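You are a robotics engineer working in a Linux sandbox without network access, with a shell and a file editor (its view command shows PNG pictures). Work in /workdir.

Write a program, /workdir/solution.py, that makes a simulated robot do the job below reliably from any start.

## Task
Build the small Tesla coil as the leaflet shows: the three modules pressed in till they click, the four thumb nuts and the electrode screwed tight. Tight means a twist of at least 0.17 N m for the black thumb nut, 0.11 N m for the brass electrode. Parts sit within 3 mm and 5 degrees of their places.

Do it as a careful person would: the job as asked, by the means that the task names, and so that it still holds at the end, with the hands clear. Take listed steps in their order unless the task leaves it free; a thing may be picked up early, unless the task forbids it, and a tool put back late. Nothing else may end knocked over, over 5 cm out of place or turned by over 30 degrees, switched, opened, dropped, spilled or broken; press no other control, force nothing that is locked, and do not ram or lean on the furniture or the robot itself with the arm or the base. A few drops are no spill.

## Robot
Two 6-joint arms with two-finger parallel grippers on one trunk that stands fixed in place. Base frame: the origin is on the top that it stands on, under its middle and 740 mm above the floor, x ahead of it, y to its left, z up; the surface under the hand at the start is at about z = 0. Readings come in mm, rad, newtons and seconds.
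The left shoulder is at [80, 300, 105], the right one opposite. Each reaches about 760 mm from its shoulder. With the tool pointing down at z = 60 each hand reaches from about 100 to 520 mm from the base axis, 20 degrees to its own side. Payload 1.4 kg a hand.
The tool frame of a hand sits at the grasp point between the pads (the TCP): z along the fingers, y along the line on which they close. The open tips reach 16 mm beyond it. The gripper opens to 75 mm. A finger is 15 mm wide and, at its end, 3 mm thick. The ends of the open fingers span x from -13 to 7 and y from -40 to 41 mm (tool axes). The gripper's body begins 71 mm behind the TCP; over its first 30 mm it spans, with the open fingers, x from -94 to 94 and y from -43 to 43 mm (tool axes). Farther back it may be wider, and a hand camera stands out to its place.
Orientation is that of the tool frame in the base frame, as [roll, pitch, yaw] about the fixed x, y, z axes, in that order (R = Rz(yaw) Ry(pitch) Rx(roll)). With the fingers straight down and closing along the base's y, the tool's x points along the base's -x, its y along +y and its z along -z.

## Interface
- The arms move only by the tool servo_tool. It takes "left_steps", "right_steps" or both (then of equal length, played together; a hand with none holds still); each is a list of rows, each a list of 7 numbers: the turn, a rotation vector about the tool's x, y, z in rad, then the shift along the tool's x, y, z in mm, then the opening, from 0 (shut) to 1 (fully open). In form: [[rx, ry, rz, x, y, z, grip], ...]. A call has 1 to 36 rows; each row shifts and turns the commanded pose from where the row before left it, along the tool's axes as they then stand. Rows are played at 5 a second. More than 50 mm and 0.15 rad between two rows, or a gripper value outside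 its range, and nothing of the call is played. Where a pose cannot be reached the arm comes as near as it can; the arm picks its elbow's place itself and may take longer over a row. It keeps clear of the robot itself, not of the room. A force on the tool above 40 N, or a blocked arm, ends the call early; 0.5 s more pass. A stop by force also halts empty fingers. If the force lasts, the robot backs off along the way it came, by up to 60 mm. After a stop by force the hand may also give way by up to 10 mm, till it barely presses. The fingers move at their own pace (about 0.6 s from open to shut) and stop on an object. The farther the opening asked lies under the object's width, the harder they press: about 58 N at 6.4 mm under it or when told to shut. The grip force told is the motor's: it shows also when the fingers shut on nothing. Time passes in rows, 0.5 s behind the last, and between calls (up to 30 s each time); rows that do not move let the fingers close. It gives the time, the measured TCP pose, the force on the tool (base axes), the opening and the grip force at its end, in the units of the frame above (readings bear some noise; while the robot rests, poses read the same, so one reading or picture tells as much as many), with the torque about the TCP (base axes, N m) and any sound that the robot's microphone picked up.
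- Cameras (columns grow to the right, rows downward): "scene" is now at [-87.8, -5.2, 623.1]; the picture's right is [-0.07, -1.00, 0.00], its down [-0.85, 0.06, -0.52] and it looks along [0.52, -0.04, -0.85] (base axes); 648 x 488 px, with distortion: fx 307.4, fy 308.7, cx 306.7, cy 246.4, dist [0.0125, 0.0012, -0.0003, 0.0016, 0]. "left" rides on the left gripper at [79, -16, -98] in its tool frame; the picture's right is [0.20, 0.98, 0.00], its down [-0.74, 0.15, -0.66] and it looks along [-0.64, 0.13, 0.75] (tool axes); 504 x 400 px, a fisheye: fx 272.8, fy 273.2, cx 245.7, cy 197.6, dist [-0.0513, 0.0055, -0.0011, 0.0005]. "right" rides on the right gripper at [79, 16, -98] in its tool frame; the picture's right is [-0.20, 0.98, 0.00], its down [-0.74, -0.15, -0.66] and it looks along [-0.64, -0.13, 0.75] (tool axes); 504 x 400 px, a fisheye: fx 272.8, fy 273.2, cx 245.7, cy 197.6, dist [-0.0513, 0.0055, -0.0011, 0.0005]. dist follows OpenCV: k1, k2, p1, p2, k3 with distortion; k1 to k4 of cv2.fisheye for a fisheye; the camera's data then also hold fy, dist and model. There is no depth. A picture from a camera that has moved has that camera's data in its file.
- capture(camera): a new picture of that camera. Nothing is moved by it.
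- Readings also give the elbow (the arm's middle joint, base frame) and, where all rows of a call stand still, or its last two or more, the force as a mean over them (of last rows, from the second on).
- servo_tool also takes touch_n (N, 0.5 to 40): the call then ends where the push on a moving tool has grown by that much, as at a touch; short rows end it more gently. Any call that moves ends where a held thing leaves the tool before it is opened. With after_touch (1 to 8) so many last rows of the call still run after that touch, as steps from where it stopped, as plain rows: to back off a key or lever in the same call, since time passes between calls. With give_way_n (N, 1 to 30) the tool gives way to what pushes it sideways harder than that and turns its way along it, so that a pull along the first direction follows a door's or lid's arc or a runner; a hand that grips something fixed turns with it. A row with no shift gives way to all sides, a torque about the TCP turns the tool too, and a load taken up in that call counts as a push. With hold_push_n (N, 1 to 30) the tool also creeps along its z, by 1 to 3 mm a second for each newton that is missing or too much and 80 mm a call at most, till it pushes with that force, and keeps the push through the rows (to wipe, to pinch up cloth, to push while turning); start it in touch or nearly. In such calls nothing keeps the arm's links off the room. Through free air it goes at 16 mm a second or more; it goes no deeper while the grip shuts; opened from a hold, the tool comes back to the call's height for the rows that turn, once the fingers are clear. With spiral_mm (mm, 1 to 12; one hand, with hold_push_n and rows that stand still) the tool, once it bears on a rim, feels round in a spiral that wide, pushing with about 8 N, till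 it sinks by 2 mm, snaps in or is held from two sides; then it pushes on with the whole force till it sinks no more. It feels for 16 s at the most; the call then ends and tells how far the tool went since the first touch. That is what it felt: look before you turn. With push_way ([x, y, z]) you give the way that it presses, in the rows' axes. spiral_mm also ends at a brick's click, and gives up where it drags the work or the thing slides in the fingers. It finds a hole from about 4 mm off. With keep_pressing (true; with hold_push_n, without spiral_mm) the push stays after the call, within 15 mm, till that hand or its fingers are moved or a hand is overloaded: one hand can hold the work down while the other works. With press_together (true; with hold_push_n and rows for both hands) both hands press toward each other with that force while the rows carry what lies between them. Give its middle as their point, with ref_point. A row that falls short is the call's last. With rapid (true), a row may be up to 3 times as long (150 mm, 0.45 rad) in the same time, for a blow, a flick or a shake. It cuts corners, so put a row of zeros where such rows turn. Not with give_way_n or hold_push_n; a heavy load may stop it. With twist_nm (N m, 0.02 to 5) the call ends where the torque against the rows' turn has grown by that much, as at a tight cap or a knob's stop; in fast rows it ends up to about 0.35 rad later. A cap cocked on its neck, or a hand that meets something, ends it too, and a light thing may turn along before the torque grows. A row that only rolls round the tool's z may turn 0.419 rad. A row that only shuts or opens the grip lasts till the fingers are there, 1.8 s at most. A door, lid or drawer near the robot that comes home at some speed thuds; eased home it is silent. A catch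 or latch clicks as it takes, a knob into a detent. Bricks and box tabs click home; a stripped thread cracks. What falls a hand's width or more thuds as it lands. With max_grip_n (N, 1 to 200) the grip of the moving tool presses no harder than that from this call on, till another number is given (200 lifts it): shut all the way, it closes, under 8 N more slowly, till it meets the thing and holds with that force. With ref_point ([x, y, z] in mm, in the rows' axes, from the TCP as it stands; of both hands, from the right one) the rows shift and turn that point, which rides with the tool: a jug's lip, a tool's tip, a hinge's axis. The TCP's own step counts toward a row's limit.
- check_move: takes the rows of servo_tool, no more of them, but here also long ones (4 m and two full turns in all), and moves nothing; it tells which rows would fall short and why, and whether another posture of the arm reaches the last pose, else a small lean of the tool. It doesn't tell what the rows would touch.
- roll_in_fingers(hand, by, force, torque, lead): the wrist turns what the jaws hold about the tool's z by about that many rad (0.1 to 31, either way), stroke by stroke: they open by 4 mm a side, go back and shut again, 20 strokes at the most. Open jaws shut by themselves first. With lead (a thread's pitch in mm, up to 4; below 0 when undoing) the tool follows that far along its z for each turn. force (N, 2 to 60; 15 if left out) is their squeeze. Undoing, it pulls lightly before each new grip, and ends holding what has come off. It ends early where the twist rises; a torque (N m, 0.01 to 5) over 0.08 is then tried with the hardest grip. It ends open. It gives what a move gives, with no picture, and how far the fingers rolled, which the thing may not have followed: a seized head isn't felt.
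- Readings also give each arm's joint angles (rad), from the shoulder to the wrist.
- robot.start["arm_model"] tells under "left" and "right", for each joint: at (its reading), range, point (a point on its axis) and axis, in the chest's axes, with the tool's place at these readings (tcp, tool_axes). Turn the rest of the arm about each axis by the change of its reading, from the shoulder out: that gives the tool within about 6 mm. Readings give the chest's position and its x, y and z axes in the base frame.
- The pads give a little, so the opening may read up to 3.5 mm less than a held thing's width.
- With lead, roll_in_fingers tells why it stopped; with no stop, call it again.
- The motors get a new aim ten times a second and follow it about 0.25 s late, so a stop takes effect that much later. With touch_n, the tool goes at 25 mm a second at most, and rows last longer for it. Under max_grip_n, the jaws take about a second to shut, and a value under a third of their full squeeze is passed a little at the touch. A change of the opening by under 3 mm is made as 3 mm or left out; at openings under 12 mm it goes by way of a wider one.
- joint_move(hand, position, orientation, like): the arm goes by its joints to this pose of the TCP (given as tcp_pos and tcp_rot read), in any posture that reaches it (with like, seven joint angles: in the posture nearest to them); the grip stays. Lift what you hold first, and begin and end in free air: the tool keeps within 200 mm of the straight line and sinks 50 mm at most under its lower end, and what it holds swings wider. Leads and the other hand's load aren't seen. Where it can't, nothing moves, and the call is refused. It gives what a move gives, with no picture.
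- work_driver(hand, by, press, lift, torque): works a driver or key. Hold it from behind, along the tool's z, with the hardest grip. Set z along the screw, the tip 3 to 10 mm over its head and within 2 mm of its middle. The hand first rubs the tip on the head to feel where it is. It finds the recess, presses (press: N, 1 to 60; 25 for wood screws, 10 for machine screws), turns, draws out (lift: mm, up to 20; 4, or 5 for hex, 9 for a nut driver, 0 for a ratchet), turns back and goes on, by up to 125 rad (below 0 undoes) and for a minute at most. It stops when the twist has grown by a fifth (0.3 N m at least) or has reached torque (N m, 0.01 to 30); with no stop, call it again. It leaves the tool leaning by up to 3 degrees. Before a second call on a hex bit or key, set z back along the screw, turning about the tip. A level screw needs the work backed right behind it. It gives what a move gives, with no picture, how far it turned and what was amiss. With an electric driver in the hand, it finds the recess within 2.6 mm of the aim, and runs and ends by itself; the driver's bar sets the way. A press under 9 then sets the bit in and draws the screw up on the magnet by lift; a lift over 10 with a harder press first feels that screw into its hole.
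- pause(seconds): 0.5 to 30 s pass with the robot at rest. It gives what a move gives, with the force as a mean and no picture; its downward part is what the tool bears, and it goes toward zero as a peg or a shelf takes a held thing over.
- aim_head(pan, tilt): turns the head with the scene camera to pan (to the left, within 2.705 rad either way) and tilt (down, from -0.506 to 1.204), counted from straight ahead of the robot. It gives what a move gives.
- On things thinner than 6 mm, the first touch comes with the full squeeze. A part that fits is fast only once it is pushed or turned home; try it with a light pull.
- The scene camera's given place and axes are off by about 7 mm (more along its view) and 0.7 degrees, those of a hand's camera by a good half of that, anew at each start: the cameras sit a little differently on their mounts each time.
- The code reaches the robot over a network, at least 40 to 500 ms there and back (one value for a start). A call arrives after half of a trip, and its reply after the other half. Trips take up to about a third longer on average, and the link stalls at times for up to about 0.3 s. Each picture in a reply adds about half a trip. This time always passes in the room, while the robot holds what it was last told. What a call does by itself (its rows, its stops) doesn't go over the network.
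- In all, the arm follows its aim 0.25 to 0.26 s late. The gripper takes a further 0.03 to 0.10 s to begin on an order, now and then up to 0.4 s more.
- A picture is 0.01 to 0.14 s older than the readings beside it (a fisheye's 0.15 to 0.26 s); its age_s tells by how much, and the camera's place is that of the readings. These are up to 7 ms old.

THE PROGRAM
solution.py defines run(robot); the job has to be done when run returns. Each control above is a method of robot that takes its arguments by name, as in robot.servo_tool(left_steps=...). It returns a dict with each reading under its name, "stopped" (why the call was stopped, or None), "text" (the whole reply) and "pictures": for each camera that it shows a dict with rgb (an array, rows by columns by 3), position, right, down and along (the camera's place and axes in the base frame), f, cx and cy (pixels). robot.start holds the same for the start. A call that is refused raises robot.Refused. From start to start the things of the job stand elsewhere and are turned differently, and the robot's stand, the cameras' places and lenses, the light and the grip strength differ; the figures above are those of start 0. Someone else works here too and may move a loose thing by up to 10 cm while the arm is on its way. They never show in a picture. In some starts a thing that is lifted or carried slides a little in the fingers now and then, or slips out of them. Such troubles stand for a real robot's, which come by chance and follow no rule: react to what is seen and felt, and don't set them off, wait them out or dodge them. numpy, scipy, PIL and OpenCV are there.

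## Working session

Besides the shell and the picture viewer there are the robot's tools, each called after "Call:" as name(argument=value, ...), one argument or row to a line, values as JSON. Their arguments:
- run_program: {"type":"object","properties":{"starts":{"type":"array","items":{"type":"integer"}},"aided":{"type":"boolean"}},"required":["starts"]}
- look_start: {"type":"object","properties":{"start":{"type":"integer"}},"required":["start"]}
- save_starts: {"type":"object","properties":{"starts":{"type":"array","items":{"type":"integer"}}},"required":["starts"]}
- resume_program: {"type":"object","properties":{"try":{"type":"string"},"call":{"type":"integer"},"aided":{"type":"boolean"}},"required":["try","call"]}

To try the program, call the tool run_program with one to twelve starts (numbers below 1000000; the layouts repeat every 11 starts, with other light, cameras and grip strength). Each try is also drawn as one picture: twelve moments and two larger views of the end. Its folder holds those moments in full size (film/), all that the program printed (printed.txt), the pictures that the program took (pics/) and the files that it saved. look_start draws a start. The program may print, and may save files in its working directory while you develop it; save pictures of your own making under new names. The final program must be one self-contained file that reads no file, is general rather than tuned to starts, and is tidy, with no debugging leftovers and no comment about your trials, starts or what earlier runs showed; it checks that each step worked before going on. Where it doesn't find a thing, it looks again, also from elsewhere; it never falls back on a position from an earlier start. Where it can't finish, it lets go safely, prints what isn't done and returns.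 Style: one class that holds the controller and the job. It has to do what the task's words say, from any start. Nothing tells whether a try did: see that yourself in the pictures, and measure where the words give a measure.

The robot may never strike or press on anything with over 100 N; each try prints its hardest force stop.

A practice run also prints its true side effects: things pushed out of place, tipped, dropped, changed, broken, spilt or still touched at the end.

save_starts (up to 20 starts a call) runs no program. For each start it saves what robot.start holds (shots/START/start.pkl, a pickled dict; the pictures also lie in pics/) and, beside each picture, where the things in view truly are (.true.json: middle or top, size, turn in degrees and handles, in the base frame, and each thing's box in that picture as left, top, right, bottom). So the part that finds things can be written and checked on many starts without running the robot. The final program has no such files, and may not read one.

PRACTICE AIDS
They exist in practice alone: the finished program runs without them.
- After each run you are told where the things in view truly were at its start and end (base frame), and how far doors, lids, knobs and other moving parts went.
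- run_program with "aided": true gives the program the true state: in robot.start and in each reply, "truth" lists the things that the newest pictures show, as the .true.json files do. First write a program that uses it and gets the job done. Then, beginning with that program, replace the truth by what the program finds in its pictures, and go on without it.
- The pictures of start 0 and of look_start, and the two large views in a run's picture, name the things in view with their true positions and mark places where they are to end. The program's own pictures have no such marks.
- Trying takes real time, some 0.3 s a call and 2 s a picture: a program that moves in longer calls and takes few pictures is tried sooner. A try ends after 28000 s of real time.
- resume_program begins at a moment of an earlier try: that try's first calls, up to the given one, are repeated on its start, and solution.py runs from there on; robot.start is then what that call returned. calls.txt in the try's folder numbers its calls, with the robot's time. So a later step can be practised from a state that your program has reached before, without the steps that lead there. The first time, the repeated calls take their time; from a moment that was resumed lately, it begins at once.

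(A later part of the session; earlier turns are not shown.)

```bash
cd /workdir; sed -n 240,460p dev/src/e_job.py; cat dev/src/f_screw.py
```

```text
        for rest, first in product(rests(kind_of(name)), (0, 24)):
            goals = [pose for place in places[first:first + 24:3] for pose in self.ways_to_rest(name, place, rest)]
            plan = self.plan(name, self.pose(name), goals if upright(rest) else list(filter(handy, goals)))
            if plan:
                return plan
        return None

    def plan_fishing(self, name, _seat):
        """The plan to pinch a thing from above, as deep as its surroundings allow, however it lies; or None."""
        pose, body, rise = self.pose(name), self.body(name), 2.5 * HOVER
        points, (x, y, z) = carry(pose, cloud_of(body)), carry(pose, body.middle)
        for tips in np.linspace(max(z - 5, points[:, 2].max() - 25), points[:, 2].max() - 5, 5):
            plans = []
            for hand, yaw, lean in product(HANDS, np.arange(0, 6.28, np.pi / 12), (0, 0.35)):
                tool = flat(x, y, tips) @ tool_turn(yaw, lean) @ flat(0, 0, -FINGER_LENGTH)
                width = np.ptp(points @ tool[:3, 1]) + 8
                grip = Grip(inverse(pose) @ tool, width, min(width + 22, FULL_OPENING), width / 5 + lean)
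                cost = grip.cost + self.best_hold(hand, name, grip, self.holds(hand, grip, [pose] * int(width < 68), rise), rise)[0]
                if cost < np.inf and self.clearance(hand, self.angles(hand, tool), self.obstacles(hand, name, True), 8)[0] > 2:
                    plans.append(Plan(cost, name, hand, grip, pose, None, rise))
            if plans:
                return min(plans, key=lambda plan: plan.cost)
        return None

    def plan_clearing(self, name, seat):
        """The plan to move one of a thing's neighbours on the table out of the hand's way, or None."""
        pose = self.pose(name)
        gaps = {other: distance_between(self.body(name), pose, self.body(other), self.pose(other), 45) for other in self.parts()
                if other != name and self.things[other].parent is None and KINDS[kind_of(other)].widths and upright(self.pose(other))}
        for other in sorted((other for other in gaps if gaps[other] < 45), key=gaps.get):
            places = [place for place in self.free_places(other, self.seat_pose(seat)) if np.linalg.norm(gap(place, pose)[:2]) > 130]
            if plan := self.plan(other, self.pose(other), [goal for place in places[:24:3] for goal in alike(other, place)]):
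                return plan
        return None

    # ------------------------------------------------------------ taking and placing

    def take(self, plan):
        """Goes to a thing, looking on the way down, grips it and lifts it."""
        name, hand, grip, arm = plan.name, plan.hand, plan.grip, self.arms[plan.hand]

        def aim(height):
            return raised(spun_like(name, self.pose(name), plan.take) @ grip.tool, height)

        thing, blind = self.things[name], plan.put is None
        thing.certainty *= not blind
        self.misses[name] += 1
        self.park(HANDS[hand == "left"])
        arm.opening = grip.opening
        self.travel(hand, aim(plan.rise))
        for height, tolerance, doubt in ((plan.rise - HOVER + 8, 2.5, 3.0), (0, 1.8, 1.0), (0, 1.2, 0.5)):
            self.doubt(name, doubt)
            self.confirm(hand, name)
            if np.linalg.norm(gap(aim(0), self.pose(hand))[:2]) > (25 if height else 12):
                raise RuntimeError(f"the {name} has been moved")
            self.settle(hand, aim(height), tolerance, touch_n=15)
        thing.local = thing.local @ inverse(self.pose(name)) @ spun_like(name, self.pose(name), plan.take)
        self.follow(hand, [], opening=0, max_grip_n=25 if blind else 200)
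        thing.lost = True  # unless the fingers have it
        self.check_grip(hand, name, grip.width, grip.width - 9.5 if blind else 4)
        thing.lost, self.misses[name], arm.held, arm.held_width = False, 0, name, self.readings[hand + "_width"] + 1.5
        self.hand_over(name, hand)
        self.centre_in_fingers(name, grip)
        self.glide(hand, raised(self.pose(hand), plan.rise))

    def centre_in_fingers(self, name, grip):
        """The pads have pushed a thing to their middle and turned it parallel to them."""
        thing = self.things[name]
        step = gap(inverse(grip.tool), thing.local)
        thing.local = nudge(thing.local, step * (0, 0, 0, 1, 0, 1), np.zeros(3))
        thing.local[1, 3] = inverse(grip.tool)[1, 3]
        self.loosen(name, (0.4, 0.6, 0.4, 0.005, 0.01, 0.005))

    def seat_pose(self, seat):
        return self.pose(seat.parent) @ seat.local

    def offset(self, name, seat):
        """Where a thing's foot is from its seat, in the axes of the seat's parent."""
        return (inverse(self.pose(seat.parent)) @ self.pose(name) - seat.local)[:3, 3]

    def over_seat(self, name, seat, model, height):
        """The tool's pose that holds a thing so far over the mouth of its seat."""
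        up = (seat.entry + height) * self.pose(seat.parent)[:3, 2]
        return frame(up) @ spun_like(name, self.seat_pose(seat), model) @ inverse(self.things[name].local)

    def line_up(self, hand, seat, model):
        """Brings the held thing by sight from over its seat to just short of it.

        Each move ends downward, so that the joints' friction does not take the hand aside when it goes on down.
        """
        name = self.arms[hand].held
        for height, tolerance, doubt in ((8, 2.0, 1.0), (3, 1.0, 0.3), (3, 0.9, 0.2)) if seat.parent else ((15, 2.5, 1.0),):
            self.loosen(name, doubt * np.array((1, 0.3, 1, 0.003, 0.02, 0.003)))
            if seat.parent:
                self.doubt(seat.parent, doubt)
                self.confirm(hand, seat.parent, name)
            else:
                self.look(hand, name)
            self.settle(hand, self.over_seat(name, seat, model, height), tolerance, run_up=(7, 6, 3))

    def press(self, hand, force, rows=3, **options):
        """Pushes straight down with a force."""
        way = [float(v) for v in -self.pose(hand)[2, :3]]
        still = [[0.0] * 6 + [self.arms[hand].opening / FULL_OPENING]] * rows
        return self.command("servo_tool", **{hand + "_steps": still}, hold_push_n=force, push_way=way, **options)

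    def ease(self, hand):
        """Takes the strain out of an arm that bears on something: a stop at a touch sets its aim to where it is."""
        self.glide(hand, raised(self.pose(hand), -3), 1.0, touch_n=0.5)

    def lower(self, hand, seat):
        """Lowers the held thing onto its seat, feeling round where it lands on the rim. Tells whether it got there."""
        name, clicks = self.arms[hand].held, seat.parent and seat.kind in SOCKETS

        def height():
            return self.offset(name, seat)[2] - seat.thread

        for _ in range(3):
            before = height()
            self.press(hand, 3, min(int(before / 3) + 4, 36))
            if height() > before - 3 or height() < 3.5:
                break
        heard = ""
        if seat.parent and height() > 4:
            reply = self.press(hand, 28 if clicks else 10, spiral_mm=3)
            heard = reply.get("heard") or ""
            if not reply["stopped"]:
                self.ease(hand)
        if clicks and "snap" not in heard and height() < 4.5:
            heard = self.press(hand, 30, 10).get("heard") or ""
            self.press(hand, 1, 5)
        return "snap" in heard if clicks else height() < (4 if self.things[name].certainty > CLEAR else 20)

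    def let_go(self, hand, seat):
        """Leaves the held thing on its seat, lifts the hand and looks whether the thing stays."""
        name, self.arms[hand].held = self.arms[hand].held, None
        unclear = self.things[name].certainty <= CLEAR
        if seat.parent:
            self.enter(name, seat, yaw_of(spun_like(name, np.eye(4), inverse(self.seat_pose(seat)) @ self.pose(name))))
        else:
            self.add(name, seat.kind, None, levelled(name, self.pose(name), seat.local), (0, 0, 0.1, 0.001, 0.001, 0))
            self.doubt(name, 2)
        rise = max(KINDS[seat.kind].rise, seat.entry - seat.thread - KINDS[seat.kind].tips + HOVER) + 12 * (not seat.parent)
        self.glide(hand, raised(self.pose(hand), rise), opening=self.readings[hand + "_width"] + 15)
        if unclear:
            self.things[name].lost = True
            return self.survey()
        self.confirm(hand, name)
        if seat.parent and self.offset(name, seat)[2] > seat.thread + 3.5:
            self.things[name].step = None
            raise RuntimeError(f"the {name} is not all the way down")

    def place(self, hand, seat, model):
        """Carries the held thing to a seat or a place on the table, where it is to stand like the model."""
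        name = self.arms[hand].held
        self.travel(hand, self.over_seat(name, seat, model, HOVER))
        for _ in range(3):
            self.line_up(hand, seat, model)
            if self.lower(hand, seat):
                return self.let_go(hand, seat)
            self.glide(hand, self.over_seat(name, seat, model, 15))
            self.loosen(name, SLIDE / 2)
        raise RuntimeError(f"the {name} does not go in")

    def put_down(self, hand):
        """Sets what a hand holds on a free place of the table, upright if it can."""
        name = self.arms[hand].held
        grip = Grip(inverse(self.things[name].local), self.arms[hand].held_width, self.arms[hand].held_width, 0)
        self.park(HANDS[hand == "left"])
        for rest, place in product(rests(kind_of(name)), self.free_places(name, self.rest_pose(hand))[:60]):
            cost, pose = self.best_hold(hand, name, grip, self.holds(hand, grip, self.ways_to_rest(name, place, rest), HOVER), HOVER)
            if cost < 4:
                return self.place(hand, Seat(kind_of(name), None, pose, 0), pose)
        raise RuntimeError(f"there is no place to set the {name} down")

    def on_seat(self, seat):
        """The thing that has been put on a seat, or None."""
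        return next((name for name in self.parts(seat.kind) if self.things[name].step == seat.step), None)

    def next_move(self, seat):
        """The plan that brings a thing nearer to a seat, and whether it gets there. It goes to the table first if its pose
        is not clear, if it has toppled or if no one hand can do it; so may a neighbour that is in the way."""
        loose = [name for name in self.parts(seat.kind) if self.things[name].step is None]
        if not loose or seat.parent not in self.parts():
            raise RuntimeError(f"the {seat.parent if loose else seat.kind} is not to be seen")
        loose.sort(key=lambda name: np.linalg.norm(self.offset(name, seat)))
        clear = [name for name in loose if self.things[name].certainty > CLEAR]
        free = [name for name in loose if self.things[name].parent is None]
        doubtful = [name for name in free if name not in clear or self.misses[name] > 2]
        standing = [name for name in clear if upright(self.pose(name))]
        toppled = [name for name in clear if name not in standing]
        for planner, names in ((self.plan_fishing, doubtful), (self.plan_righting, toppled), (self.plan_seating, standing),
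                               (self.plan_stopover, standing), (self.plan_clearing, free), (self.plan_fishing, free)):
            for name in names:
                if plan := planner(name, seat):
                    return plan, planner == self.plan_seating
        self.barred.clear()
        for name in loose:
            self.things[name].lost = True
        raise RuntimeError(f"no hand can take a {seat.kind} to its place")

    def fill(self, seat):
        """Puts a thing on a seat."""
        for _ in range(7):
            self.check_table()
            plan, seating = self.next_move(seat)
            self.take(plan)
            if seating:
                return self.place(plan.hand, seat, plan.put)
            if plan.put is None:
                self.put_down(plan.hand)
            else:
                self.place(plan.hand, Seat(kind_of(plan.name), None, plan.put, 0), plan.put)
        raise RuntimeError(f"the {seat.kind} does not get to its place")

    # ------------------------------------------------------------ screwing

    def plan_steadying(self, hand, name):
        """The tool's pose in the secondary's frame from which a hand holds it under the toroid."""
        obstacles, best = self.obstacles(hand, name) + [(TABLE_TOP, np.eye(4), 0)], (np.inf, None)
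        for yaw, height, lean in product(np.arange(0, 6.28, np.pi / 18), (42, 48), np.radians((84, 89))):
            tool = flat(0, 0, height) @ tool_turn(yaw, lean) @ flat(0, 0, -10)
            ends = [self.angles(hand, self.pose(name) @ tool @ flat(0, 0, -back)) for back in np.linspace(0, STAND_OFF, 4)]
            room = min(joint_room(self.arms[hand], angles) for angles in ends)
            cost = 0.1 / room + 0.3 * abs(ends[0][4])
            if room > 0.04 and cost < best[0]:
                least, own = np.min([self.clearance(hand, angles, obstacles, 60) for angles in ends], axis=0)
                cost += 10 / least + max(20 - own, 0) / 5 if least > 1 else np.inf
                best = min(best, (cost, tool), key=lambda option: option[0])
        if best[1] is None:
            raise RuntimeError(f"the {hand} hand cannot hold the {name}")
        return best[1]

    def steady(self, hand, name):
        """Holds the secondary from the side, for it would turn with the electrode."""
        tool = self.plan_steadying(hand, name)
        self.arms[hand].opening = 60.0
        self.travel(hand, self.pose(name) @ tool @ flat(0, 0, -STAND_OFF))
        for back, tolerance in ((42, 2.5), (0, 1.8), (0, 1.2)):
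            self.confirm(hand, name)
            self.settle(hand, self.pose(name) @ tool @ flat(0, 0, -back), tolerance, touch_n=15)
        self.follow(hand, [], opening=0, max_grip_n=30)
        self.check_grip(hand, name, KINDS[name].widths[0])
        self.loosen(name, (0.5, 0.5, 0.3, 0.02, 0.02, 0))

    def back_away(self, hand):
        self.glide(hand, self.pose(hand) @ flat(0, 0, -STAND_OFF), opening=60)

    def plan_strokes(self, name, seat, hands):
        """The hand, the grip and the longest run of spins through which it can turn a thing on its seat."""
        pose, spins, options = self.seat_pose(seat), np.arange(2 * np.pi, -2 * np.pi, -np.pi / 24), []

        def longest(free):
            runs = [[k for k, _ in run] for good, run in groupby(enumerate(free), lambda entry: entry[1]) if good]
            return max(runs, key=len, default=[])

        for hand, grip in product(hands, grips(seat.kind)):
            ends = [[self.angles(hand, pose @ flat(0, 0, height, spin) @ grip.tool) for height in (0, 10)] for spin in spins[:48]] * 2
            run = longest([min(joint_room(self.arms[hand], angles) for angles in pair) > 0.06 for pair in ends])
            options.append((len(run) / (1 + grip.cost), hand, grip, run, ends))
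        best = SimpleNamespace(worth=0)
        for most, hand, grip, run, ends in sorted(options, key=lambda option: -option[0]):
            if most > best.worth:
                obstacles = [(body, at, min(extra, 10)) for body, at, extra in self.obstacles(hand, name, parked=len(hands) > 1)]
                rooms = [self.clearance(hand, ends[k][0], obstacles, grip.width + 12) for k in run]
                run = [run[k] for k in longest([least > 0 and own > 15 for least, own in rooms])]
                if len(run) / (1 + grip.cost) > best.worth:
                    best = SimpleNamespace(worth=len(run) / (1 + grip.cost), hand=hand, grip=grip, spins=spins[run])
        if best.worth < 2:
            raise RuntimeError(f"no hand can turn the {name}")
        best.back = flat(0, 0, KINDS[seat.kind].tips - self.body(name).high[2] - 18)
        best.entry = max(best.spins, key=lambda spin: min(0.3, joint_room(
            self.arms[best.hand], self.angles(best.hand, self.over_thread(name, seat, best.grip, spin) @ best.back))))
        return best

    def over_thread(self, name, seat, grip, spin):
        """The tool's pose that grips a thing on its thread, spun about that."""
        return self.seat_pose(seat) @ flat(0, 0, max(self.offset(name, seat)[2], 0), spin) @ grip.tool

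    def turn_tight(self, name, seat, plan):
        """Turns a thing down its thread, stroke by stroke, till it holds against the seat's twist."""
        hand, grip, (first, last), thing = plan.hand, plan.grip, plan.spins[[0, -1]], self.things[name]

        def spin_now():
            spin = yaw_of(inverse(self.seat_pose(seat)) @ self.pose(hand) @ inverse(grip.tool))
            return (first + last) / 2 + wrap(spin - (first + last) / 2)

        def sweep(spin, stride, **options):
            spins = np.linspace(spin_now(), spin, int(abs(spin - spin_now()) / stride) + 2)[1:]
            poses = [self.over_thread(name, seat, grip, spin) for spin in spins]
            return self.follow(hand, [self.reading_for(hand, pose) for pose in poses], 140.0, rapid=True, **options)

        snug = False
        for stroke in range(int(2 * np.pi * (seat.thread + 2) / PITCH / (first - last)) + 6):
            sweep(first, 0.4, opening=grip.width + 14)
            if stroke % 3 == 0 or snug:
                self.loosen(name, (0.1, 0.1, 0.4, 0, 0, 0))
                self.look(hand, name)
                self.settle(hand, self.over_thread(name, seat, grip, first), 1.8)
            if snug:
                reply = sweep(max(first - 0.7, last), 0.025, opening=0, max_grip_n=200, twist_nm=seat.twist)
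            else:
                reply = sweep(last, 0.3, opening=0, max_grip_n=35, twist_nm=0.15 + 0.15 * seat.twist)
            self.check_grip(hand, name, grip.width)
            thing.local[2, 3] = max(thing.local[2, 3] - (first - spin_now()) * PITCH / (2 * np.pi), seat.local[2, 3])
            thing.turns += (first - spin_now()) / (2 * np.pi)
            stiff, twist = "torque" in (reply["stopped"] or ""), reply[hand + "_moment"][2]
            down = self.offset(name, seat)[2] < seat.thread / 2 + 0.7 or thing.turns * PITCH > seat.thread / 2
            thing.done = snug and down and (stiff or twist > seat.twist + 0.05)
            if thing.done:
                break
            snug = stiff or twist > 0.14
        sweep(plan.entry, 0.4, opening=grip.width + 14)
        self.glide(hand, self.pose(hand) @ plan.back)
        if not thing.done:
            raise RuntimeError(f"the {name} does not get tight")

    def screw(self, seat):
        """Screws the thing on a seat tight."""
        name = self.on_seat(seat)
        plan = self.plan_strokes(name, seat, HANDS)
        hand, other, loose_parent = plan.hand, HANDS[plan.hand == "left"], seat.parent == "secondary"
        self.park(other)
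        self.arms[hand].opening = plan.grip.width + 14
        if loose_parent:
            self.travel(hand, self.over_thread(name, seat, plan.grip, plan.entry) @ plan.back)
            self.steady(other, seat.parent)
            plan = self.plan_strokes(name, seat, [hand])
        self.travel(hand, self.over_thread(name, seat, plan.grip, plan.entry) @ plan.back)
        self.confirm(hand, name)
        self.settle(hand, self.over_thread(name, seat, plan.grip, plan.entry), 1.8, touch_n=15)
        self.turn_tight(name, seat, plan)
        if loose_parent:
            self.back_away(other)

    # ------------------------------------------------------------ the job

    def free_hands(self):
        """Opens the fingers, unless they carry something, and draws the hands back a little."""
        for hand, arm in self.arms.items():
            pose = self.pose(hand)
            if pose[2, 3] < 300 and pose[2, 2] > -0.25 and not arm.held:
                self.back_away(hand)
            elif pose[2, 3] < 300:
                opening = None if arm.held else max(arm.opening, self.readings[hand + "_width"] + 14 * (arm.opening == 0))
                self.glide(hand, raised(pose, 25), opening=opening)

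    def attempt(self, action, *arguments):
        """Runs an action, and frees the hands if it meets a setback. Tells whether it went well."""
        try:
            action(*arguments)
            return True
        except (RuntimeError, self.robot.Refused) as setback:
            self.report(f"Setback: {setback}.")
        with suppress(RuntimeError, self.robot.Refused):
            self.free_hands()
        return False

    def report(self, text):
        print(text)

    def to_do(self):
        """The seats that are not done, in the leaflet's order."""
        return [seat for seat in SEATS if not (self.on_seat(seat) and self.things[self.on_seat(seat)].done)]

    def empty_hands(self):
        for hand, arm in self.arms.items():
            if arm.held:
                self.put_down(hand)

    def advance(self):
        """Goes on with the job from wherever it stands."""
        self.survey()
        self.empty_hands()
        while seats := self.to_do():
            (self.screw if self.on_seat(seats[0]) else self.fill)(seats[0])

    def withdraw(self):
        self.empty_hands()
        for hand in HANDS:
            self.park(hand)

    def build(self):
        self.raise_hands()
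        left = []  # how many seats were not done at each setback
        while not self.attempt(self.advance):
            left.append(len(self.to_do()))
            if len(left) - left.index(min(left)) > 8:
                break
        any(self.attempt(self.withdraw) for _ in range(3))
        undone = [f"{seat.kind} not {'tight' if self.on_seat(seat) else 'in place'}" for seat in self.to_do()]
        self.report("Not done: " + ", ".join(undone) + "." if undone else "The coil is built.")


def run(robot):
    CoilBuilder(robot).build()
```

```bash
cd /workdir; cat dev/dropper.py; cat dev/dev.py; cat dev/ed.py; cat dev/par.sh; grep -n "def arm_bodies" -A8 dev/src/c_filter.py
```

```text
"""Harness: lets chosen things fall on their way (by opening the fingers) and leaves the rest to the program."""
from dev import *
import re
class Dropper(Dev):
    def setup(s,drops,skip,seed,screwing=False):
        s.drops,s.skip,s.seed,s.fails,s.gone,s.screwing,s.most_setbacks=set(drops),set(skip),seed,{},set(),screwing,99
    def to_do(s): return [x for x in super().to_do() if x.step not in s.skip]
    def missing(s): return [n for n in super().missing() if n not in s.gone]
    def screw(s,seat):
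        if s.screwing: return super().screw(seat)
        s.things[s.on_seat(seat)].done=True
    def report(s,t):
        super().report(t)
        if t.startswith('Setback') and s.to_do() and sys._getframe(1).f_locals.get('action')==s.advance:
            k=s.to_do()[0].step;s.fails[k]=s.fails.get(k,0)+1
            if s.fails[k]>=4:
                s.skip.add(k);s.gone|=set(s.missing());s.log('GIVE UP',k);print('GIVE UP',k)
                if k in(3,4,5,6,7,13): s.skip|={7,8,9,10,11,12,13,14,15,16} if k<8 else {14,15,16}
    def command(s,control,**a):
        for h in HANDS:
            rows=a.get(h+'_steps');n=s.arms[h].held;todo=s.to_do()
            if rows and n and todo and todo[0].step in s.drops and sys._getframe(2).f_code.co_name=='travel' and len(rows)>4:
                s.drops.remove(todo[0].step);k=int(np.clip(np.random.default_rng([s.seed,todo[0].step]).integers(4,12),2,len(rows)-3))
                rows=[list(r) for r in rows[:k+2]]+[[0.]*6+[0.]]
                for r in rows[k:k+2]: r[6]=min(1,(s.readings[h+'_width']+12)/75)
                rows.insert(k+2,[0.]*6+[rows[k][6]]);a[h+'_steps']=rows;s.log('DROP',n,'row',k)
        return super().command(control,**a)
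    def recognise(s,name,shots,spot):
        t=time.time();super().recognise(name,shots,spot)
        s.log('RECOG',name,f(spot,0),'lost' if s.things[name].lost else (f(carry(s.pose(name),s.body(name).middle),0),'z',f(s.pose(name)[:3,2],2)),f'{time.time()-t:.0f}s','TRUE',[(t[0],t[2].get('tilt')) for t in truth(s,kind_of(name))])
def start_number(): return int(re.search(r'start(\d+)',os.getcwd()).group(1))
"""Development wrapper: logging, overlays, checkpoints."""
import sys,os,pickle,time,copy,traceback
sys.path.insert(0,'/workdir/dev')
import coil
from coil import *
from tdet import overlay,NM
np.set_printoptions(precision=1,suppress=True,linewidth=200)
def f(v,d=1): return '['+' '.join(f'{x:.{d}f}' for x in v)+']'
def g6(s): return f(s[:3])+f(np.degrees(s[3:]))
class Cap(BaseException): pass
class Spy:
    calls,minutes=1200,80
    def __init__(s,robot,n=0): s.r=robot;s.n=n;s.start=robot.start;s.Refused=robot.Refused;s.pic=None;s.truth=None;s.t0=time.time()
    def __getattr__(s,k):
        fn=getattr(s.r,k)
        def call(**a):
            if s.n>s.calls or time.time()-s.t0>60*s.minutes: raise Cap('cap')
            s.n+=1;r=fn(**a)
            if k=='capture': s.pic=r['pictures'][a['camera']];s.truth=r.get('truth')
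            return r
        return call
class Dev(CoilBuilder):
    most_setbacks=12
    def log(s,*a):
        with open('log.txt','a') as o: print(f'#{s.robot.n} t{s.readings["time_s"]:.0f}',*a,file=o)
    def command(s,control,**a):
        hs=[h for h in HANDS if h+'_steps' in a or a.get('hand')==h];before={h:s.reading(h) for h in hs}
        try: return super().command(control,**a)
        finally:
          r=s.robot.last if hasattr(type(s.robot),'last') else s.readings
          for h in hs:
            want=before[h]
            for row in a.get(h+'_steps',[]): want=want@frame(row[3:6],row[:3])
            opts={k:v for k,v in a.items() if 'steps' not in k and k not in('push_way','hand')}
            odd=[k for k in r if not k.startswith(('left_','right_')) and k not in('text','pictures','truth','time_s','chest position','chest axes','head pan, tilt','arm_model')]
            extra={k[-22:]:(r[k][:110] if isinstance(r[k],str) else r[k]) for k in odd if not k.startswith('stopped in') and 'joints allow' not in k and r[k] is not None}
            s.log(control[:5],h[0],len(a.get(h+'_steps',[])),opts or '','d',g6(gap(s.reading(h),before[h])),'miss',f(gap(s.reading(h),want)[:3]),'F',f(r[h+'_force'],0),'M',f(r[h+'_moment'],2),'w',r[h+'_width'],'g',r[h+'_grasp_force'],extra or '')
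          s.readings={k:v for k,v in s.readings.items() if k not in odd}
    def capture(s,camera):
        v=super().capture(camera);s.cur=(v,camera);s.sights=[];s.before=s.state()
        return v
    def state(s):
        d={k:v for k,v in s.__dict__.items() if k not in('robot','cur','before','sights')}
        d['readings']={k:v for k,v in d['readings'].items() if k not in('pictures','text','truth')}
        d['arms']={h:SimpleNamespace(**{k:v for k,v in a.__dict__.items() if k not in('slope','key','pose','fingers','bulk')}) for h,a in d['arms'].items()}
        return pickle.dumps(d)
    def fit(s,view,camera,name,*a):
        t=super().fit(view,camera,name,*a)
        if t is not None: s.sights.append(f"{name[:3]}{name[-1] if name[-1].isdigit() else ''}{'~W' if a else ''}{'' if t.good else '!NO'} m{t.match:.2f} f{t.fill:.2f} n{t.count:.0f} s{t.strain:.1f} {f(t.step[:3])}{f(np.degrees(t.step[3:])) if len(s.sights)<4 else ''}")
        return t
    def keep(s,names=()):
        v,cam=s.cur;os.makedirs('looks',exist_ok=True)
        pickle.dump(dict(state=s.before,pic=s.robot.pic,cam=cam,names=names,after=s.state(),truth=s.robot.truth),open(f'looks/{s.robot.n:04d}.pkl','wb'))
        s.log('LOOK',cam,*names,':',' | '.join(s.sights))
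    def study(s,view,camera,*names):
        r=super().study(view,camera,*names);s.keep(names);return r
    def check_table(s):
        super().check_table();s.sights=[x for x in s.sights if 'NO' in x];s.keep()
    def search_missing(s,view,camera):
        m=s.missing();r=super().search_missing(view,camera)
        if m: s.sights=[];s.keep();s.log('SEARCH missing',s.missing(),'found',[(n,f(s.pose(n)[:3,3],0)) for n in m if n not in s.missing()] if len(m)<5 else '')
    def plan(s,*a,**k):
        t=time.time();p=super().plan(*a,**k)
        s.log('PLAN',a[0],p and (p.hand,f'{p.cost:.1f}','lean',round(np.degrees(np.arccos(-p.grip.tool[2,2]))),'w',p.grip.width,f(np.degrees(s.angles(p.hand,p.take@p.grip.tool)),0),f(np.degrees(s.angles(p.hand,p.put@p.grip.tool)),0)),f'{time.time()-t:.1f}s');return p
    def plan_fishing(s,*a):
        t=time.time();p=super().plan_fishing(*a);s.log('FISH',a[0],p and (p.hand,f'{p.cost:.1f}',f'w{p.grip.width:.0f}',f((p.take@p.grip.tool)[:3,3])),f'{time.time()-t:.1f}s');return p
    def recognise(s,name,shots,spot):
        super().recognise(name,shots,spot);t=s.things[name];s.log('RECOGNISE',name,f(spot,0),f'{t.certainty:.2f}',f(carry(s.pose(name),s.body(name).middle),0),f(s.pose(name)[2,:3],2))
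    def report(s,text):
        s.log(text);print(f'#{s.robot.n}',text)
        if text.startswith('Setback'):
            s.most_setbacks-=1
            if s.most_setbacks<0: raise Cap('setbacks')
    def lower(s,hand,seat):
        n=s.arms[hand].held;o=f(s.offset(n,seat));r=super().lower(hand,seat);s.log('LOWER',n,o,'->',f(s.offset(n,seat)),'tilt',f(np.degrees(turn_of(inverse(s.seat_pose(seat))@spun_like(n,s.pose(n),s.seat_pose(seat))))),r);return r
    def plan_strokes(s,*a):
        p=super().plan_strokes(*a);s.log('STROKES',a[0],p.hand,'lean',round(np.degrees(np.arccos(-p.grip.tool[2,2]))),f(np.degrees(p.spins[[0,-1]]),0));return p
    def done(s,what,seat):
        n=s.on_seat(seat);tr=''
        if n and s.robot.truth: tr=sorted(truth(s,kind_of(n)),key=lambda t:np.linalg.norm(t[0][:2]-s.pose(n)[:2,3]))[:1]
        s.checkpoint(f"{what} {seat.step} {n} {f(s.offset(n,seat))} real {(time.time()-s.robot.t0)/60:.1f}min {tr}")
    def fill(s,seat): super().fill(seat);s.done('fill',seat)
    def screw(s,seat): super().screw(seat);s.done('screw',seat)
    def checkpoint(s,tag):
        open(f'ck_{s.robot.n}.pkl','wb').write(s.state());s.log('=====',tag)
    def go(s,fn=None):
        try: (fn or s.build)()
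        except Cap as c: print('CAP',c);s.log('CAP',c)
        print(f'calls {s.robot.n} sim {s.readings["time_s"]:.0f}s real {(time.time()-s.robot.t0)/60:.1f}min')
def restore(data,robot=None):
    b=Dev.__new__(Dev);b.__dict__.update(pickle.loads(data));b.robot=robot;b.sights=[];b.most_setbacks=12
    b.__dict__.setdefault('barred',[]);b.__dict__.setdefault('misses',Counter());b.__dict__.setdefault('inspected',[]);b.__dict__.setdefault('surveyed',True);filled=b.__dict__.pop('filled',{})
    for t in b.things.values(): t.__dict__.setdefault('step',None);t.__dict__.setdefault('done',False);t.__dict__.setdefault('turns',0.);t.__dict__.setdefault('certainty',1.)
    if 'table' not in b.__dict__: b.table=np.array([(-40,-700),(720,700.)]);b.walls=shape(box(770,0,0,900,100,2000,UNSEEN))
    for k,n in filled.items(): b.things[n].step=k;b.things[n].done=True
    for h,side in zip(HANDS,(1,-1)): b.arms[h].bulk=wrist_and_camera(side);b.arms[h].fingers=fingers(round(b.readings[h+'_width'],1));b.arms[h].__dict__.setdefault('outlooks',0);b.arms[h].__dict__.setdefault('held_width',18)
    return b
def begin(robot,resume=None):
    if resume is None: return Dev(Spy(robot))
    ck=f'/workdir/runs/{resume[0]}/ck_{resume[1]}.pkl'
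    b=restore(open(ck,'rb').read() if os.path.exists(ck) else pickle.load(open(f'/workdir/runs/{resume[0]}/looks/{resume[1]:04d}.pkl','rb'))['after'],Spy(robot,resume[1]))
    b.readings.update({k:v for k,v in robot.start.items() if k.startswith(('left_','right_','time'))});return b

def truth(b,kind):
    return [(t['centre'],t.get('yaw'),{k:v for k,v in t.items() if k not in('name','centre','yaw','size','box')}) for t in b.robot.truth or [] if NM.get(t['name'])==kind]
def tail(n=30,w=260):
    print(''.join(l[:w].rstrip()+'\n' for l in open('log.txt').readlines()[-n:]))
def sub(path,old,new):
    s=open(path).read(); assert s.count(old)==1,(path,old[:60],s.count(old)); open(path,'w').write(s.replace(old,new))
def between(path,a,b,new):
    s=open(path).read(); i=s.index(a); j=s.index(b,i) if b else len(s); open(path,'w').write(s[:i]+new+s[j:])
A,B,C,D,E,F=[f'/workdir/dev/src/{n}.py' for n in 'a_vis b_parts c_filter d_motion e_job f_screw'.split()]
#!/bin/bash
# par.sh script N : runs script on even and odd starts in parallel
export OMP_NUM_THREADS=1 OPENBLAS_NUM_THREADS=1
cd /workdir; timeout 560 python3 $1 "range(0,$2,2)" > /tmp/m0 2>&1 & timeout 560 python3 $1 "range(1,$2,2)" > /tmp/m1 2>&1; wait; cut -c1-${3:-400} /tmp/m0 /tmp/m1
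185:    def arm_bodies(self, hand, angles=None):
186-        """An arm's column and links, without the hand, as (shape, pose)."""
187-        arm = self.arms[hand]
188-        links = arm_links(arm, arm_angles(arm, self.reading(hand)) if angles is None else angles)
189-        return [(COLUMN, frame(arm.foot * (1, 1, 0))), (UPPER_ARM, links[1]), (FOREARM, links[2]), (WRIST, links[3])]
190-
191-    def scene(self, camera):
192-        """All that stands in a camera's view, as (shape, pose), and the names of its first entries."""
193-        names = [hand + " fingers" for hand in HANDS] + self.parts()
```

```bash
cd /workdir; cat dev/src/c_filter.py
```

```text
# An arm's errors: a shift and a turn at each joint, the joints' sag under gravity, and a passing wobble of the tool.
JOINT_ERRORS = np.array([(1.5, 1.5, 1.0, 0.012, 0.015, 0.02)] + [(0.6, 0.6, 0.8, 0.003, 0.003, 0.003)] * 5)
JOINT_ERRORS[np.arange(1, 6), 3 + np.array(JOINT_AXES[1:])] = 0.015, 0.015, 0.03, 0.05, 0.06
SAG = np.array([0.001, 0.002, 0.002, 0.008, 0.008, 0.001])
WOBBLE = np.array([1.0, 1.0, 1.0, 0.004, 0.004, 0.004])
LINK_WEIGHTS = (14.0, 10.0, 7.0, 9.0)
SLIDE = np.array([4.0, 0.3, 4.0, 0.01, 0.12, 0.01])  # how far a thing may slide and tilt between the pads
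CLEAR, FAINT = 0.17, 0.05  # the certainties from which a fallen thing's pose is known, and only its place


class CoilBuilder:
    """The controller and the job. A step that does not go as planned raises RuntimeError and is tried afresh."""

    def __init__(self, robot):
        self.robot = robot
        self.readings = dict(robot.start)
        chest = np.array(robot.start["chest position"])
        self.arms = {hand: read_arm(robot.start["arm_model"][hand], chest) for hand in HANDS}
        self.covariance = np.zeros((0, 0))
        self.things, self.surveyed = {}, False
        self.barred, self.inspected = [], []  # postures that a hand did not get to; spots at which a lost thing was sought
        self.misses = Counter()  # how often in a row a hand went for a thing in vain
        for hand, side in zip(HANDS, (1, -1)):
            arm = self.arms[hand]
            arm.errors = np.zeros(48)
            arm.slot = self.new_slot(np.r_[JOINT_ERRORS.ravel(), SAG, WOBBLE])
            arm.opening, arm.held, arm.bulk, arm.outlooks = FULL_OPENING, None, wrist_and_camera(side), 0
            arm.fingers = fingers(self.readings[hand + "_width"])
            mount = inverse(self.reading(hand)) @ make_view(robot.start["pictures"][hand]).pose
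            self.add(hand + " camera", None, hand, mount, (3.5, 3.5, 3.5, 0.005, 0.005, 0.005))
            self.add(hand + " fingers", None, hand, np.eye(4), np.zeros(6))
        view = make_view(robot.start["pictures"]["scene"])
        self.add("scene camera", None, None, view.pose, (5, 5, 5, 0.008, 0.008, 0.008))
        self.table = table_area(view)
        (_, right), (far, _) = self.table  # it stands in a corner of the room
        self.walls = shape(box(far + 50, 0, 0, 900, 100, 2000, UNSEEN), box(300, right - 50, 0, 900, 1400, 100, UNSEEN))
        for name in NAMES:
            self.add(name, kind_of(name), None, np.eye(4), np.zeros(6))
            self.things[name].lost = True
        for k, seat in enumerate(STORE):
            self.add(f"insulator {k + 1}", seat.kind, seat.parent, seat.local, (0.4, 0.4, 0.1, 0.004, 0.004, 0))

    # ------------------------------------------------------------ what is where

    def new_slot(self, sigmas):
        size = len(self.covariance)
        self.covariance = np.pad(self.covariance, (0, len(sigmas)))
        self.covariance[size:, size:] = np.diag(np.square(sigmas))
        return slice(size, size + len(sigmas))

    def add(self, name, kind_name, parent, local, sigmas):
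        """Enters a thing, or enters it afresh, with its pose in the frame of its parent (None: the room)."""
        slot = self.things[name].slot if name in self.things else self.new_slot(sigmas)
        self.covariance[slot, :], self.covariance[:, slot] = 0, 0
        self.covariance[slot, slot] = np.diag(np.square(sigmas))
        self.things[name] = SimpleNamespace(kind=kind_name, parent=parent, local=local, slot=slot, lost=False, step=None,
                                            done=False, turns=0.0, certainty=1.0)

    def loosen(self, name, sigmas):
        """Allows for a thing having moved a little."""
        slot = self.things[name].slot
        self.covariance[slot, slot] += np.diag(np.square(sigmas))

    def hand_over(self, name, parent):
        """Lets a thing ride with another parent from now on, and keeps what is known of its pose."""
        thing = self.things[name]
        pose, above = self.pose(name), self.pose(parent)
        change = np.kron(np.eye(2), above[:3, :3].T) @ self.relative_slope(name, parent)
        transfer = np.eye(len(self.covariance))
        transfer[thing.slot] = change
        self.covariance = transfer @ self.covariance @ transfer.T
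        thing.parent, thing.local = parent, inverse(above) @ pose

    def reading(self, hand):
        turn = Rotation.from_euler("xyz", self.readings[hand + "_tcp_rot"]).as_rotvec()
        return frame(self.readings[hand + "_tcp_pos"], turn)

    def arm_error(self, hand, reading):
        """The transform from a tool pose as read to the true one, and its slope by the arm's errors."""
        arm = self.arms[hand]
        links = arm_links(arm, arm_angles(arm, reading))
        places = [link[:3, 3] for link in links]
        masses = ((places[1] + places[2]) / 2, (places[2] + places[3]) / 2, places[3], carry(reading, (-44, 0, -110)))
        error, slope = np.eye(4), np.zeros((6, 48))
        for j, link in enumerate(links[:6] + [reading]):
            turn = link[:3, :3]
            lever = np.block([[turn, cross_matrix(link[:3, 3]) @ turn], [np.zeros((3, 3)), turn]])
            own = slice(6 * j, 6 * j + 6) if j < 6 else slice(42, 48)
            step, slope[:, own] = arm.errors[own].copy(), lever
            if j < 6:
                moment = sum(weight * (mass - places[j]) for weight, mass, last in zip(LINK_WEIGHTS, masses, (1, 2, 3, 5))
                             if last >= j) / 1000
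                torque = turn[:, JOINT_AXES[j]] @ (-moment[1], moment[0], 0)
                step[3 + JOINT_AXES[j]] += arm.errors[36 + j] * torque
                slope[:, 36 + j] = lever[:, 3 + JOINT_AXES[j]] * torque
            error = error @ link @ frame(step[:3], step[3:]) @ inverse(link)
        return error, slope

    def reading_for(self, hand, pose):
        """What the arm reads when its tool truly has this pose."""
        reading = pose
        for _ in range(3):
            reading = inverse(self.arm_error(hand, reading)[0]) @ pose
        return reading

    def pose(self, name):
        if name is None:
            return np.eye(4)
        if name in HANDS:
            arm = self.arms[name]
            key = (*self.readings[name + "_tcp_pos"], *self.readings[name + "_tcp_rot"], *arm.errors)
            if getattr(arm, "key", None) != key:
                arm.key, (error, arm.slope) = key, self.arm_error(name, self.reading(name))
                arm.pose = error @ self.reading(name)
            return arm.pose
        return self.pose(self.things[name].parent) @ self.things[name].local

    def slope(self, name):
        """How a thing moves (as a twist about the room's origin) with each unknown of the filter."""
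        if name is None or name in HANDS:
            slope = np.zeros((6, len(self.covariance)))
            if name:
                self.pose(name)
                slope[:, self.arms[name].slot] = self.arms[name].slope
            return slope
        thing = self.things[name]
        slope, turn = self.slope(thing.parent), self.pose(thing.parent)[:3, :3]
        slope[:, thing.slot] += np.block([[turn, cross_matrix(self.pose(name)[:3, 3]) @ turn], [np.zeros((3, 3)), turn]])
        return slope

    def relative_slope(self, name, other):
        """The same for the step (as nudge takes it) by which a thing moves against another."""
        slope = self.slope(name) - self.slope(other)
        slope[:3] -= cross_matrix(self.pose(name)[:3, 3]) @ slope[3:]
        return slope

    def learn(self, slope, matrix, vector, floor):
        """Takes in evidence on slope @ unknowns, given as an information matrix and vector, plus noise floor."""
        lever = self.covariance @ slope.T
        mixer = np.linalg.inv(np.eye(len(vector)) + matrix @ (slope @ lever + np.diag(np.square(floor))))
        change = lever @ mixer @ vector
        self.covariance -= lever @ mixer @ matrix @ lever.T
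        self.covariance = (self.covariance + self.covariance.T) / 2
        for arm in self.arms.values():
            arm.errors += change[arm.slot]
        for thing in self.things.values():
            thing.local = nudge(thing.local, change[thing.slot])

    def let_wobble(self, hand, travelled):
        """The passing part of an arm's error is the less known the farther the arm has gone."""
        arm, kept = self.arms[hand], np.exp(-travelled / 200)
        slot = slice(arm.slot.stop - 6, arm.slot.stop)
        arm.errors[42:] *= kept
        self.covariance[slot, :] *= kept
        self.covariance[:, slot] *= kept
        self.covariance[slot, slot] += np.diag((1 - kept * kept) * WOBBLE ** 2)

    # ------------------------------------------------------------ seeing

    def bottom(self, name):
        """The thing on the table or in a hand on which this one stands, or itself."""
        parent = self.things[name].parent
        return self.bottom(parent) if parent in NAMES else name

    def parts(self, kind_name=None):
        """The names of the things whose places are known."""
        return [name for name in NAMES if kind_name in (None, kind_of(name))
                and not self.things[name].lost and not self.things[self.bottom(name)].lost]

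    def has_heading(self, name):
        """Whether it shows how a thing is turned about the vertical."""
        return bool(KINDS[kind_of(name)].turn or self.pose(name)[2, 2] < 0.95)

    def pile(self, name):
        """The solids of a thing and of all that stands on it."""
        above = [other for other, thing in self.things.items() if thing.parent == name and not thing.lost]
        return [*self.body(name).solids] + [placed(solid, self.things[other].local) for other in above for solid in self.pile(other)]

    def body(self, name):
        thing = self.things[name]
        return KINDS[thing.kind].body if thing.kind else self.arms[thing.parent].fingers

    def arm_bodies(self, hand, angles=None):
        """An arm's column and links, without the hand, as (shape, pose)."""
        arm = self.arms[hand]
        links = arm_links(arm, arm_angles(arm, self.reading(hand)) if angles is None else angles)
        return [(COLUMN, frame(arm.foot * (1, 1, 0))), (UPPER_ARM, links[1]), (FOREARM, links[2]), (WRIST, links[3])]

    def scene(self, camera):
        """All that stands in a camera's view, as (shape, pose), and the names of its first entries."""
        names = [hand + " fingers" for hand in HANDS] + self.parts()
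        scene = [(self.body(name), self.pose(name)) for name in names] + [(MAST, np.eye(4))]
        for hand in HANDS:
            arm = self.arm_bodies(hand) + [(self.arms[hand].bulk, self.pose(hand))]
            scene += arm[:1] if hand == camera else arm
        return scene, names

    def capture(self, camera):
        view = make_view(self.robot.capture(camera=camera)["pictures"][camera])
        if camera in HANDS:  # the fingers are not to be taken for dark things
            own = [(self.arms[camera].fingers, self.pose(camera))]
            view.hues[..., 3] *= owners_of(view, self.pose(camera + " camera"), own, 4)[1] < 0
        return view

    def fit(self, view, camera, name, jump=(0,) * 6):
        """Fits one thing to a picture, allowing for a jump of these sigmas; None if it is out of sight."""
        scene, names = self.scene(camera)
        eye, slope = self.pose(camera + " camera"), self.relative_slope(name, camera + " camera")
        body, pose = scene[names.index(name)]
        pixel = np.linalg.norm(carry(pose, body.middle) - eye[:3, 3]) / view.focal[0]
        floor, moved = pixel * np.r_[0.2, 0.2, 0.2, np.full(3, 0.15 / body.reach)], slope[:, self.things[name].slot] * jump
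        fit = fit_body(view, eye, scene, names.index(name), slope @ self.covariance @ slope.T + moved @ moved.T + np.diag(floor ** 2))
        if fit is None or fit.count < 14:
            return None
        fit.slope, fit.floor, fit.good = slope, floor, bool(fit.match > 0.25 and fit.strain < 6)
        return fit

    def sight(self, view, camera, name, wary=False):
        """Learns a thing's pose from a picture; if wary, also where it has slid in the fingers or been pushed aside.

        True: seen; False: not there; None: the picture does not tell.
        """
        fit, parent = self.fit(view, camera, name) if self.things[name].certainty > CLEAR else None, self.things[name].parent
        if wary and fit and (fit.match < 0.6 or fit.strain > 2.5) and parent not in NAMES:
            jump = SLIDE if parent else (14, 14, 0, 0, 0, 0.2 * self.has_heading(name))
            wide, (scene, names) = self.fit(view, camera, name, jump), self.scene(camera)
            if wide and wide.good and wide.match > 0.35:
                gain = wide.match * min(wide.count / fit.count, 1) - fit.match
                gain += preference(view, self.pose(camera + " camera"), scene, names.index(name), (fit.step, wide.step))
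                if gain + (0.015 if parent else 0.005) * (fit.strain ** 2 - wide.strain ** 2) > 0.15:
                    self.loosen(name, jump)
                    fit = wide
        if fit and fit.good:
            self.learn(fit.slope, fit.matrix, fit.vector, fit.floor)
        return fit and (fit.good or (None if fit.fill > 0.5 else False))

    def shot(self, view, camera, colour=None):
        """A picture with its clutter; given a colour, that includes what has it and lies on the kit's large parts."""
        eye, (scene, names) = self.pose(camera + " camera"), self.scene(camera)
        bearers = [names.index(name) for name in BEARERS if colour and name in names]
        robot = range(len(names), len(scene)) if self.surveyed else ()
        return Shot(view, eye, scene, clutter_of(view, eye, scene, robot, bearers, colour or TABLE))

    def likely_places(self, shot, spec):
        """Where a patch of a kind's size has its colour and stands apart, as (score, x, y), best first."""
        cell = 4.0
        grid = level_grid(self.table + ((0, 25), (-40, -25)), cell, spec.height)
        seen = read_at(shot.clutter, project(shot.view, carry(inverse(shot.camera), grid)))
        like = likeness(seen, tint(np.array(spec.colour)), 0.25)
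        inner, outer, around = (cv2.GaussianBlur(image, (0, 0), k * spec.radius / cell)
                                for image, k in ((like, 0.55), (like, 1.3), (seen[..., 3], 2.0)))
        score, places = (inner - 0.8 * outer) * (1 - around) ** 2, []
        while len(places) < 5 and score.max() > (places[0][0] / 4 if places else 0.01):
            spot = grid[np.unravel_index(score.argmax(), score.shape)]
            places.append((score.max(), *spot[:2]))
            score[np.linalg.norm(grid - spot, axis=-1) < 1.2 * spec.radius] = 0
        return places

    def candidates(self, shot, kind_name):
        """Poses in which a picture may show a kind of thing standing on the table, as (score, kind, pose)."""
        spec = KINDS[kind_name]
        body = shape(*self.pile(kind_name)) if kind_name in ("rack", "base") else spec.body
        sigmas = np.array([2 + spec.radius / 4, 2 + spec.radius / 4, 0, 0, 0, 0.13 if spec.turn else 0])
        facing = yaw_of(self.pose("base")) if "base" in self.parts() else -np.pi / 2
        yaws = facing + (np.arange(-spec.turn / 2 + 0.17, spec.turn / 2, 0.35) if spec.turn else np.zeros(1))
        found = []
        for _, x, y in self.likely_places(shot, spec):
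            rough = sorted((cover([shot], body, flat(x, y, 0, yaw), sigmas) for yaw in yaws), key=lambda hit: -hit[0])
            for score, pose in rough[:4]:
                if score > 0.2:
                    score, pose = cover([shot], body, pose, sigmas / 2)
                    spread = np.diag(np.minimum(sigmas, 8) ** 2 / 4)
                    fit = fit_body(shot.view, shot.camera, shot.scene + [(body, pose)], len(shot.scene), spread)
                    if fit and fit.count > 8:
                        found.append((score * (0.3 + fit.match), kind_name, nudge(pose, fit.step)))
        return found

    def search(self, view, camera, names):
        """Looks all over a picture for things that stand on the table and enters those that it finds."""
        shot = self.shot(view, camera)
        found = [hit for kind_name in dict.fromkeys(map(kind_of, names)) for hit in self.candidates(shot, kind_name)]
        for score, kind_name, pose in sorted(found, key=lambda hit: -hit[0]):
            spec, (scene, known) = KINDS[kind_name], self.scene(camera)
            name = next((name for name in names if kind_of(name) == kind_name and name not in known), None)
            if name and score > 0.22 and all(distance_between(spec.body, pose, *other) > (-3 if k < len(known) else 8)
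                                             for k, other in enumerate(scene)):
                self.add(name, kind_name, None, pose, (10, 10, 0.1, 0.001, 0.001, 0.1 if spec.turn else 0))
                self.sight(view, camera, name)

    def traces(self, view, camera, name):
        """The spots at which a fallen thing may lie, the likeliest first: those of a picture and that under its last place."""
        spec, found = KINDS[kind_of(name)], []
        shot, last = self.shot(view, camera, spec.colour), carry(self.pose(name), spec.body.middle)
        bearers = [(self.body(other), self.pose(other)) for other in BEARERS if other in self.parts()]
        sights = [(score, shot.camera[:3, 3], (x, y, spec.height)) for score, x, y in self.likely_places(shot, spec)]
        for score, eye, through in sights + [(0.1, last + (0, 0, 20), last)]:
            ray = unit(through - eye)
            floor = max(eye[2] + cast(bearers, eye, ray[None])[0][0] * ray[2], 0)
            spot = eye + ray * (floor + (spec.body.high - spec.body.middle).min() - eye[2]) / ray[2]
            found.append((score / (1 + (np.linalg.norm((spot - last)[:2]) / 250) ** 2), spot))
        return [spot for score, spot in sorted(found, key=lambda trace: -trace[0]) if score > 0.07]

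    def recognise(self, name, shots, spot):
        """Enters how close pictures show a thing at a spot: any way up, level or leaning. It is found if that is clear."""
        kind_name, body = kind_of(name), self.body(name)
        floor, play = max(spot[2] - (body.high - body.middle).min(), 0), 1 + KINDS[kind_name].radius / 10
        rough, fine = np.array((2 + 2.5 * play, 2 + 2.5 * play, 2, 0, 0, 0.13)), np.array((play, play, 3, 0.08, 0.08, 0.08))

        def rate(level, pose, *stages):
            for sigmas in stages:
                pose = cover(shots, body, pose, sigmas)[1]
            match, worth, pose = fit_to_all(shots, body, pose, fine)
            worth += 3 * sum(pin_evidence(shot, body, pose, *PINS[kind_name]) for shot in shots if kind_name in PINS)
            return SimpleNamespace(worth=worth, match=match, pose=pose, level=level)

        def leant(pose, angle, way):
            pose = nudge(pose, angle * np.array((0, 0, 0, np.cos(way), np.sin(way), 0)), carry(pose, body.middle))
            return raised(pose, floor - carry(pose, cloud_of(body))[:, 2].min())

        levels = [flat(*spot[:2], 0, yaw) @ rest for rest in rests(kind_name) for yaw in headings(kind_name, rest, np.pi / 9)]
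        hits = [rate(level, raised(level, floor), rough, fine) for level in levels]
        for angle in (0.6, 0.25):
            first = max(hits, key=lambda hit: hit.worth)
            if first.match < 0.45:
                hits += [rate(first.level, leant(first.pose, angle * min(1, 50 / body.reach), way), rough, 2 * fine, fine)
                         for way in np.arange(0, 6.28, np.pi / 5)]
        best = max(hits, key=lambda hit: hit.worth)
        pose, level = best.pose, levelled(name, best.pose, best.level)
        on_table = abs(carry(pose, body.middle)[2] - carry(level, body.middle)[2]) < 4 and pose[2, :3] @ level[2, :3] > 0.992
        certainty = best.match * cover(shots, body, pose, np.zeros(6))[0] * (1 if best.match > 0.3 else 0.5)
        if certainty > self.things[name].certainty:
            self.add(name, kind_name, None, level if on_table else pose, np.zeros(6))
            self.loosen(name, (0, 0, 0.3, 0.005, 0.005, 0) if on_table else (0, 0, 1.5, 0.04, 0.04, 0))
            self.doubt(name, 3)
            self.things[name].certainty, self.things[name].lost = certainty, certainty <= CLEAR

    def search_leaflet(self, view):
        """Finds the leaflet by its foot and lower sides, where paper borders on the table's green."""
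        along, up = np.linspace(-195, 195, 14), np.linspace(10, 110, 7)
        inner, outer = (np.vstack([np.c_[along, np.full((14, 2), foot)]] + [np.c_[0 * up + x, 0.36 * up - 96, up] for x in (-side, side)])
                        for foot, side in (((-93, 8), 202), ((-106, 0), 218)))
        green = greenness(cv2.blur(view.rgb, (3, 3))).astype(np.float32)
        best, to_camera = flat(580, 0, 0, -np.pi / 2), inverse(self.pose("scene camera"))
        for scale, count in ((1, 9000), (0.25, 2000), (0.06, 1000)):
            poses = nudged_many(best, np.random.default_rng(0).normal(size=(count, 6)) * scale * (70, 140, 0, 0, 0, 0.25))
            inside, outside = (read_at(green, project(view, carry_many(to_camera @ poses, points)))[..., 0] for points in (inner, outer))
            score = (outside * (1 - inside)).mean(1)
            best = poses[score.argmax()]
        if score.max() > 0.5:
            self.add("leaflet", "leaflet", None, best, (6, 6, 0.1, 0.001, 0.001, 0.03))

    def study(self, view, camera, *names):
        """Learns from the named things in a picture and from some that are near. Tells for each what sight tells."""
        eye = self.pose(camera + " camera")[:3, 3]
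        marks = [name for name in self.parts() if name not in (*names, "leaflet", "bridge") and self.things[name].parent not in HANDS]
        marks.sort(key=lambda name: np.linalg.norm(self.pose(name)[:3, 3] - eye) / np.sqrt(self.body(name).reach))
        if not self.arms[camera].held:
            self.sight(view, camera, camera + " fingers")
        return {name: self.sight(view, camera, name, name in names) for name in (*names, *marks[:6])}

    def look(self, hand, *names):
        return self.study(self.capture(hand), hand, *names)
```

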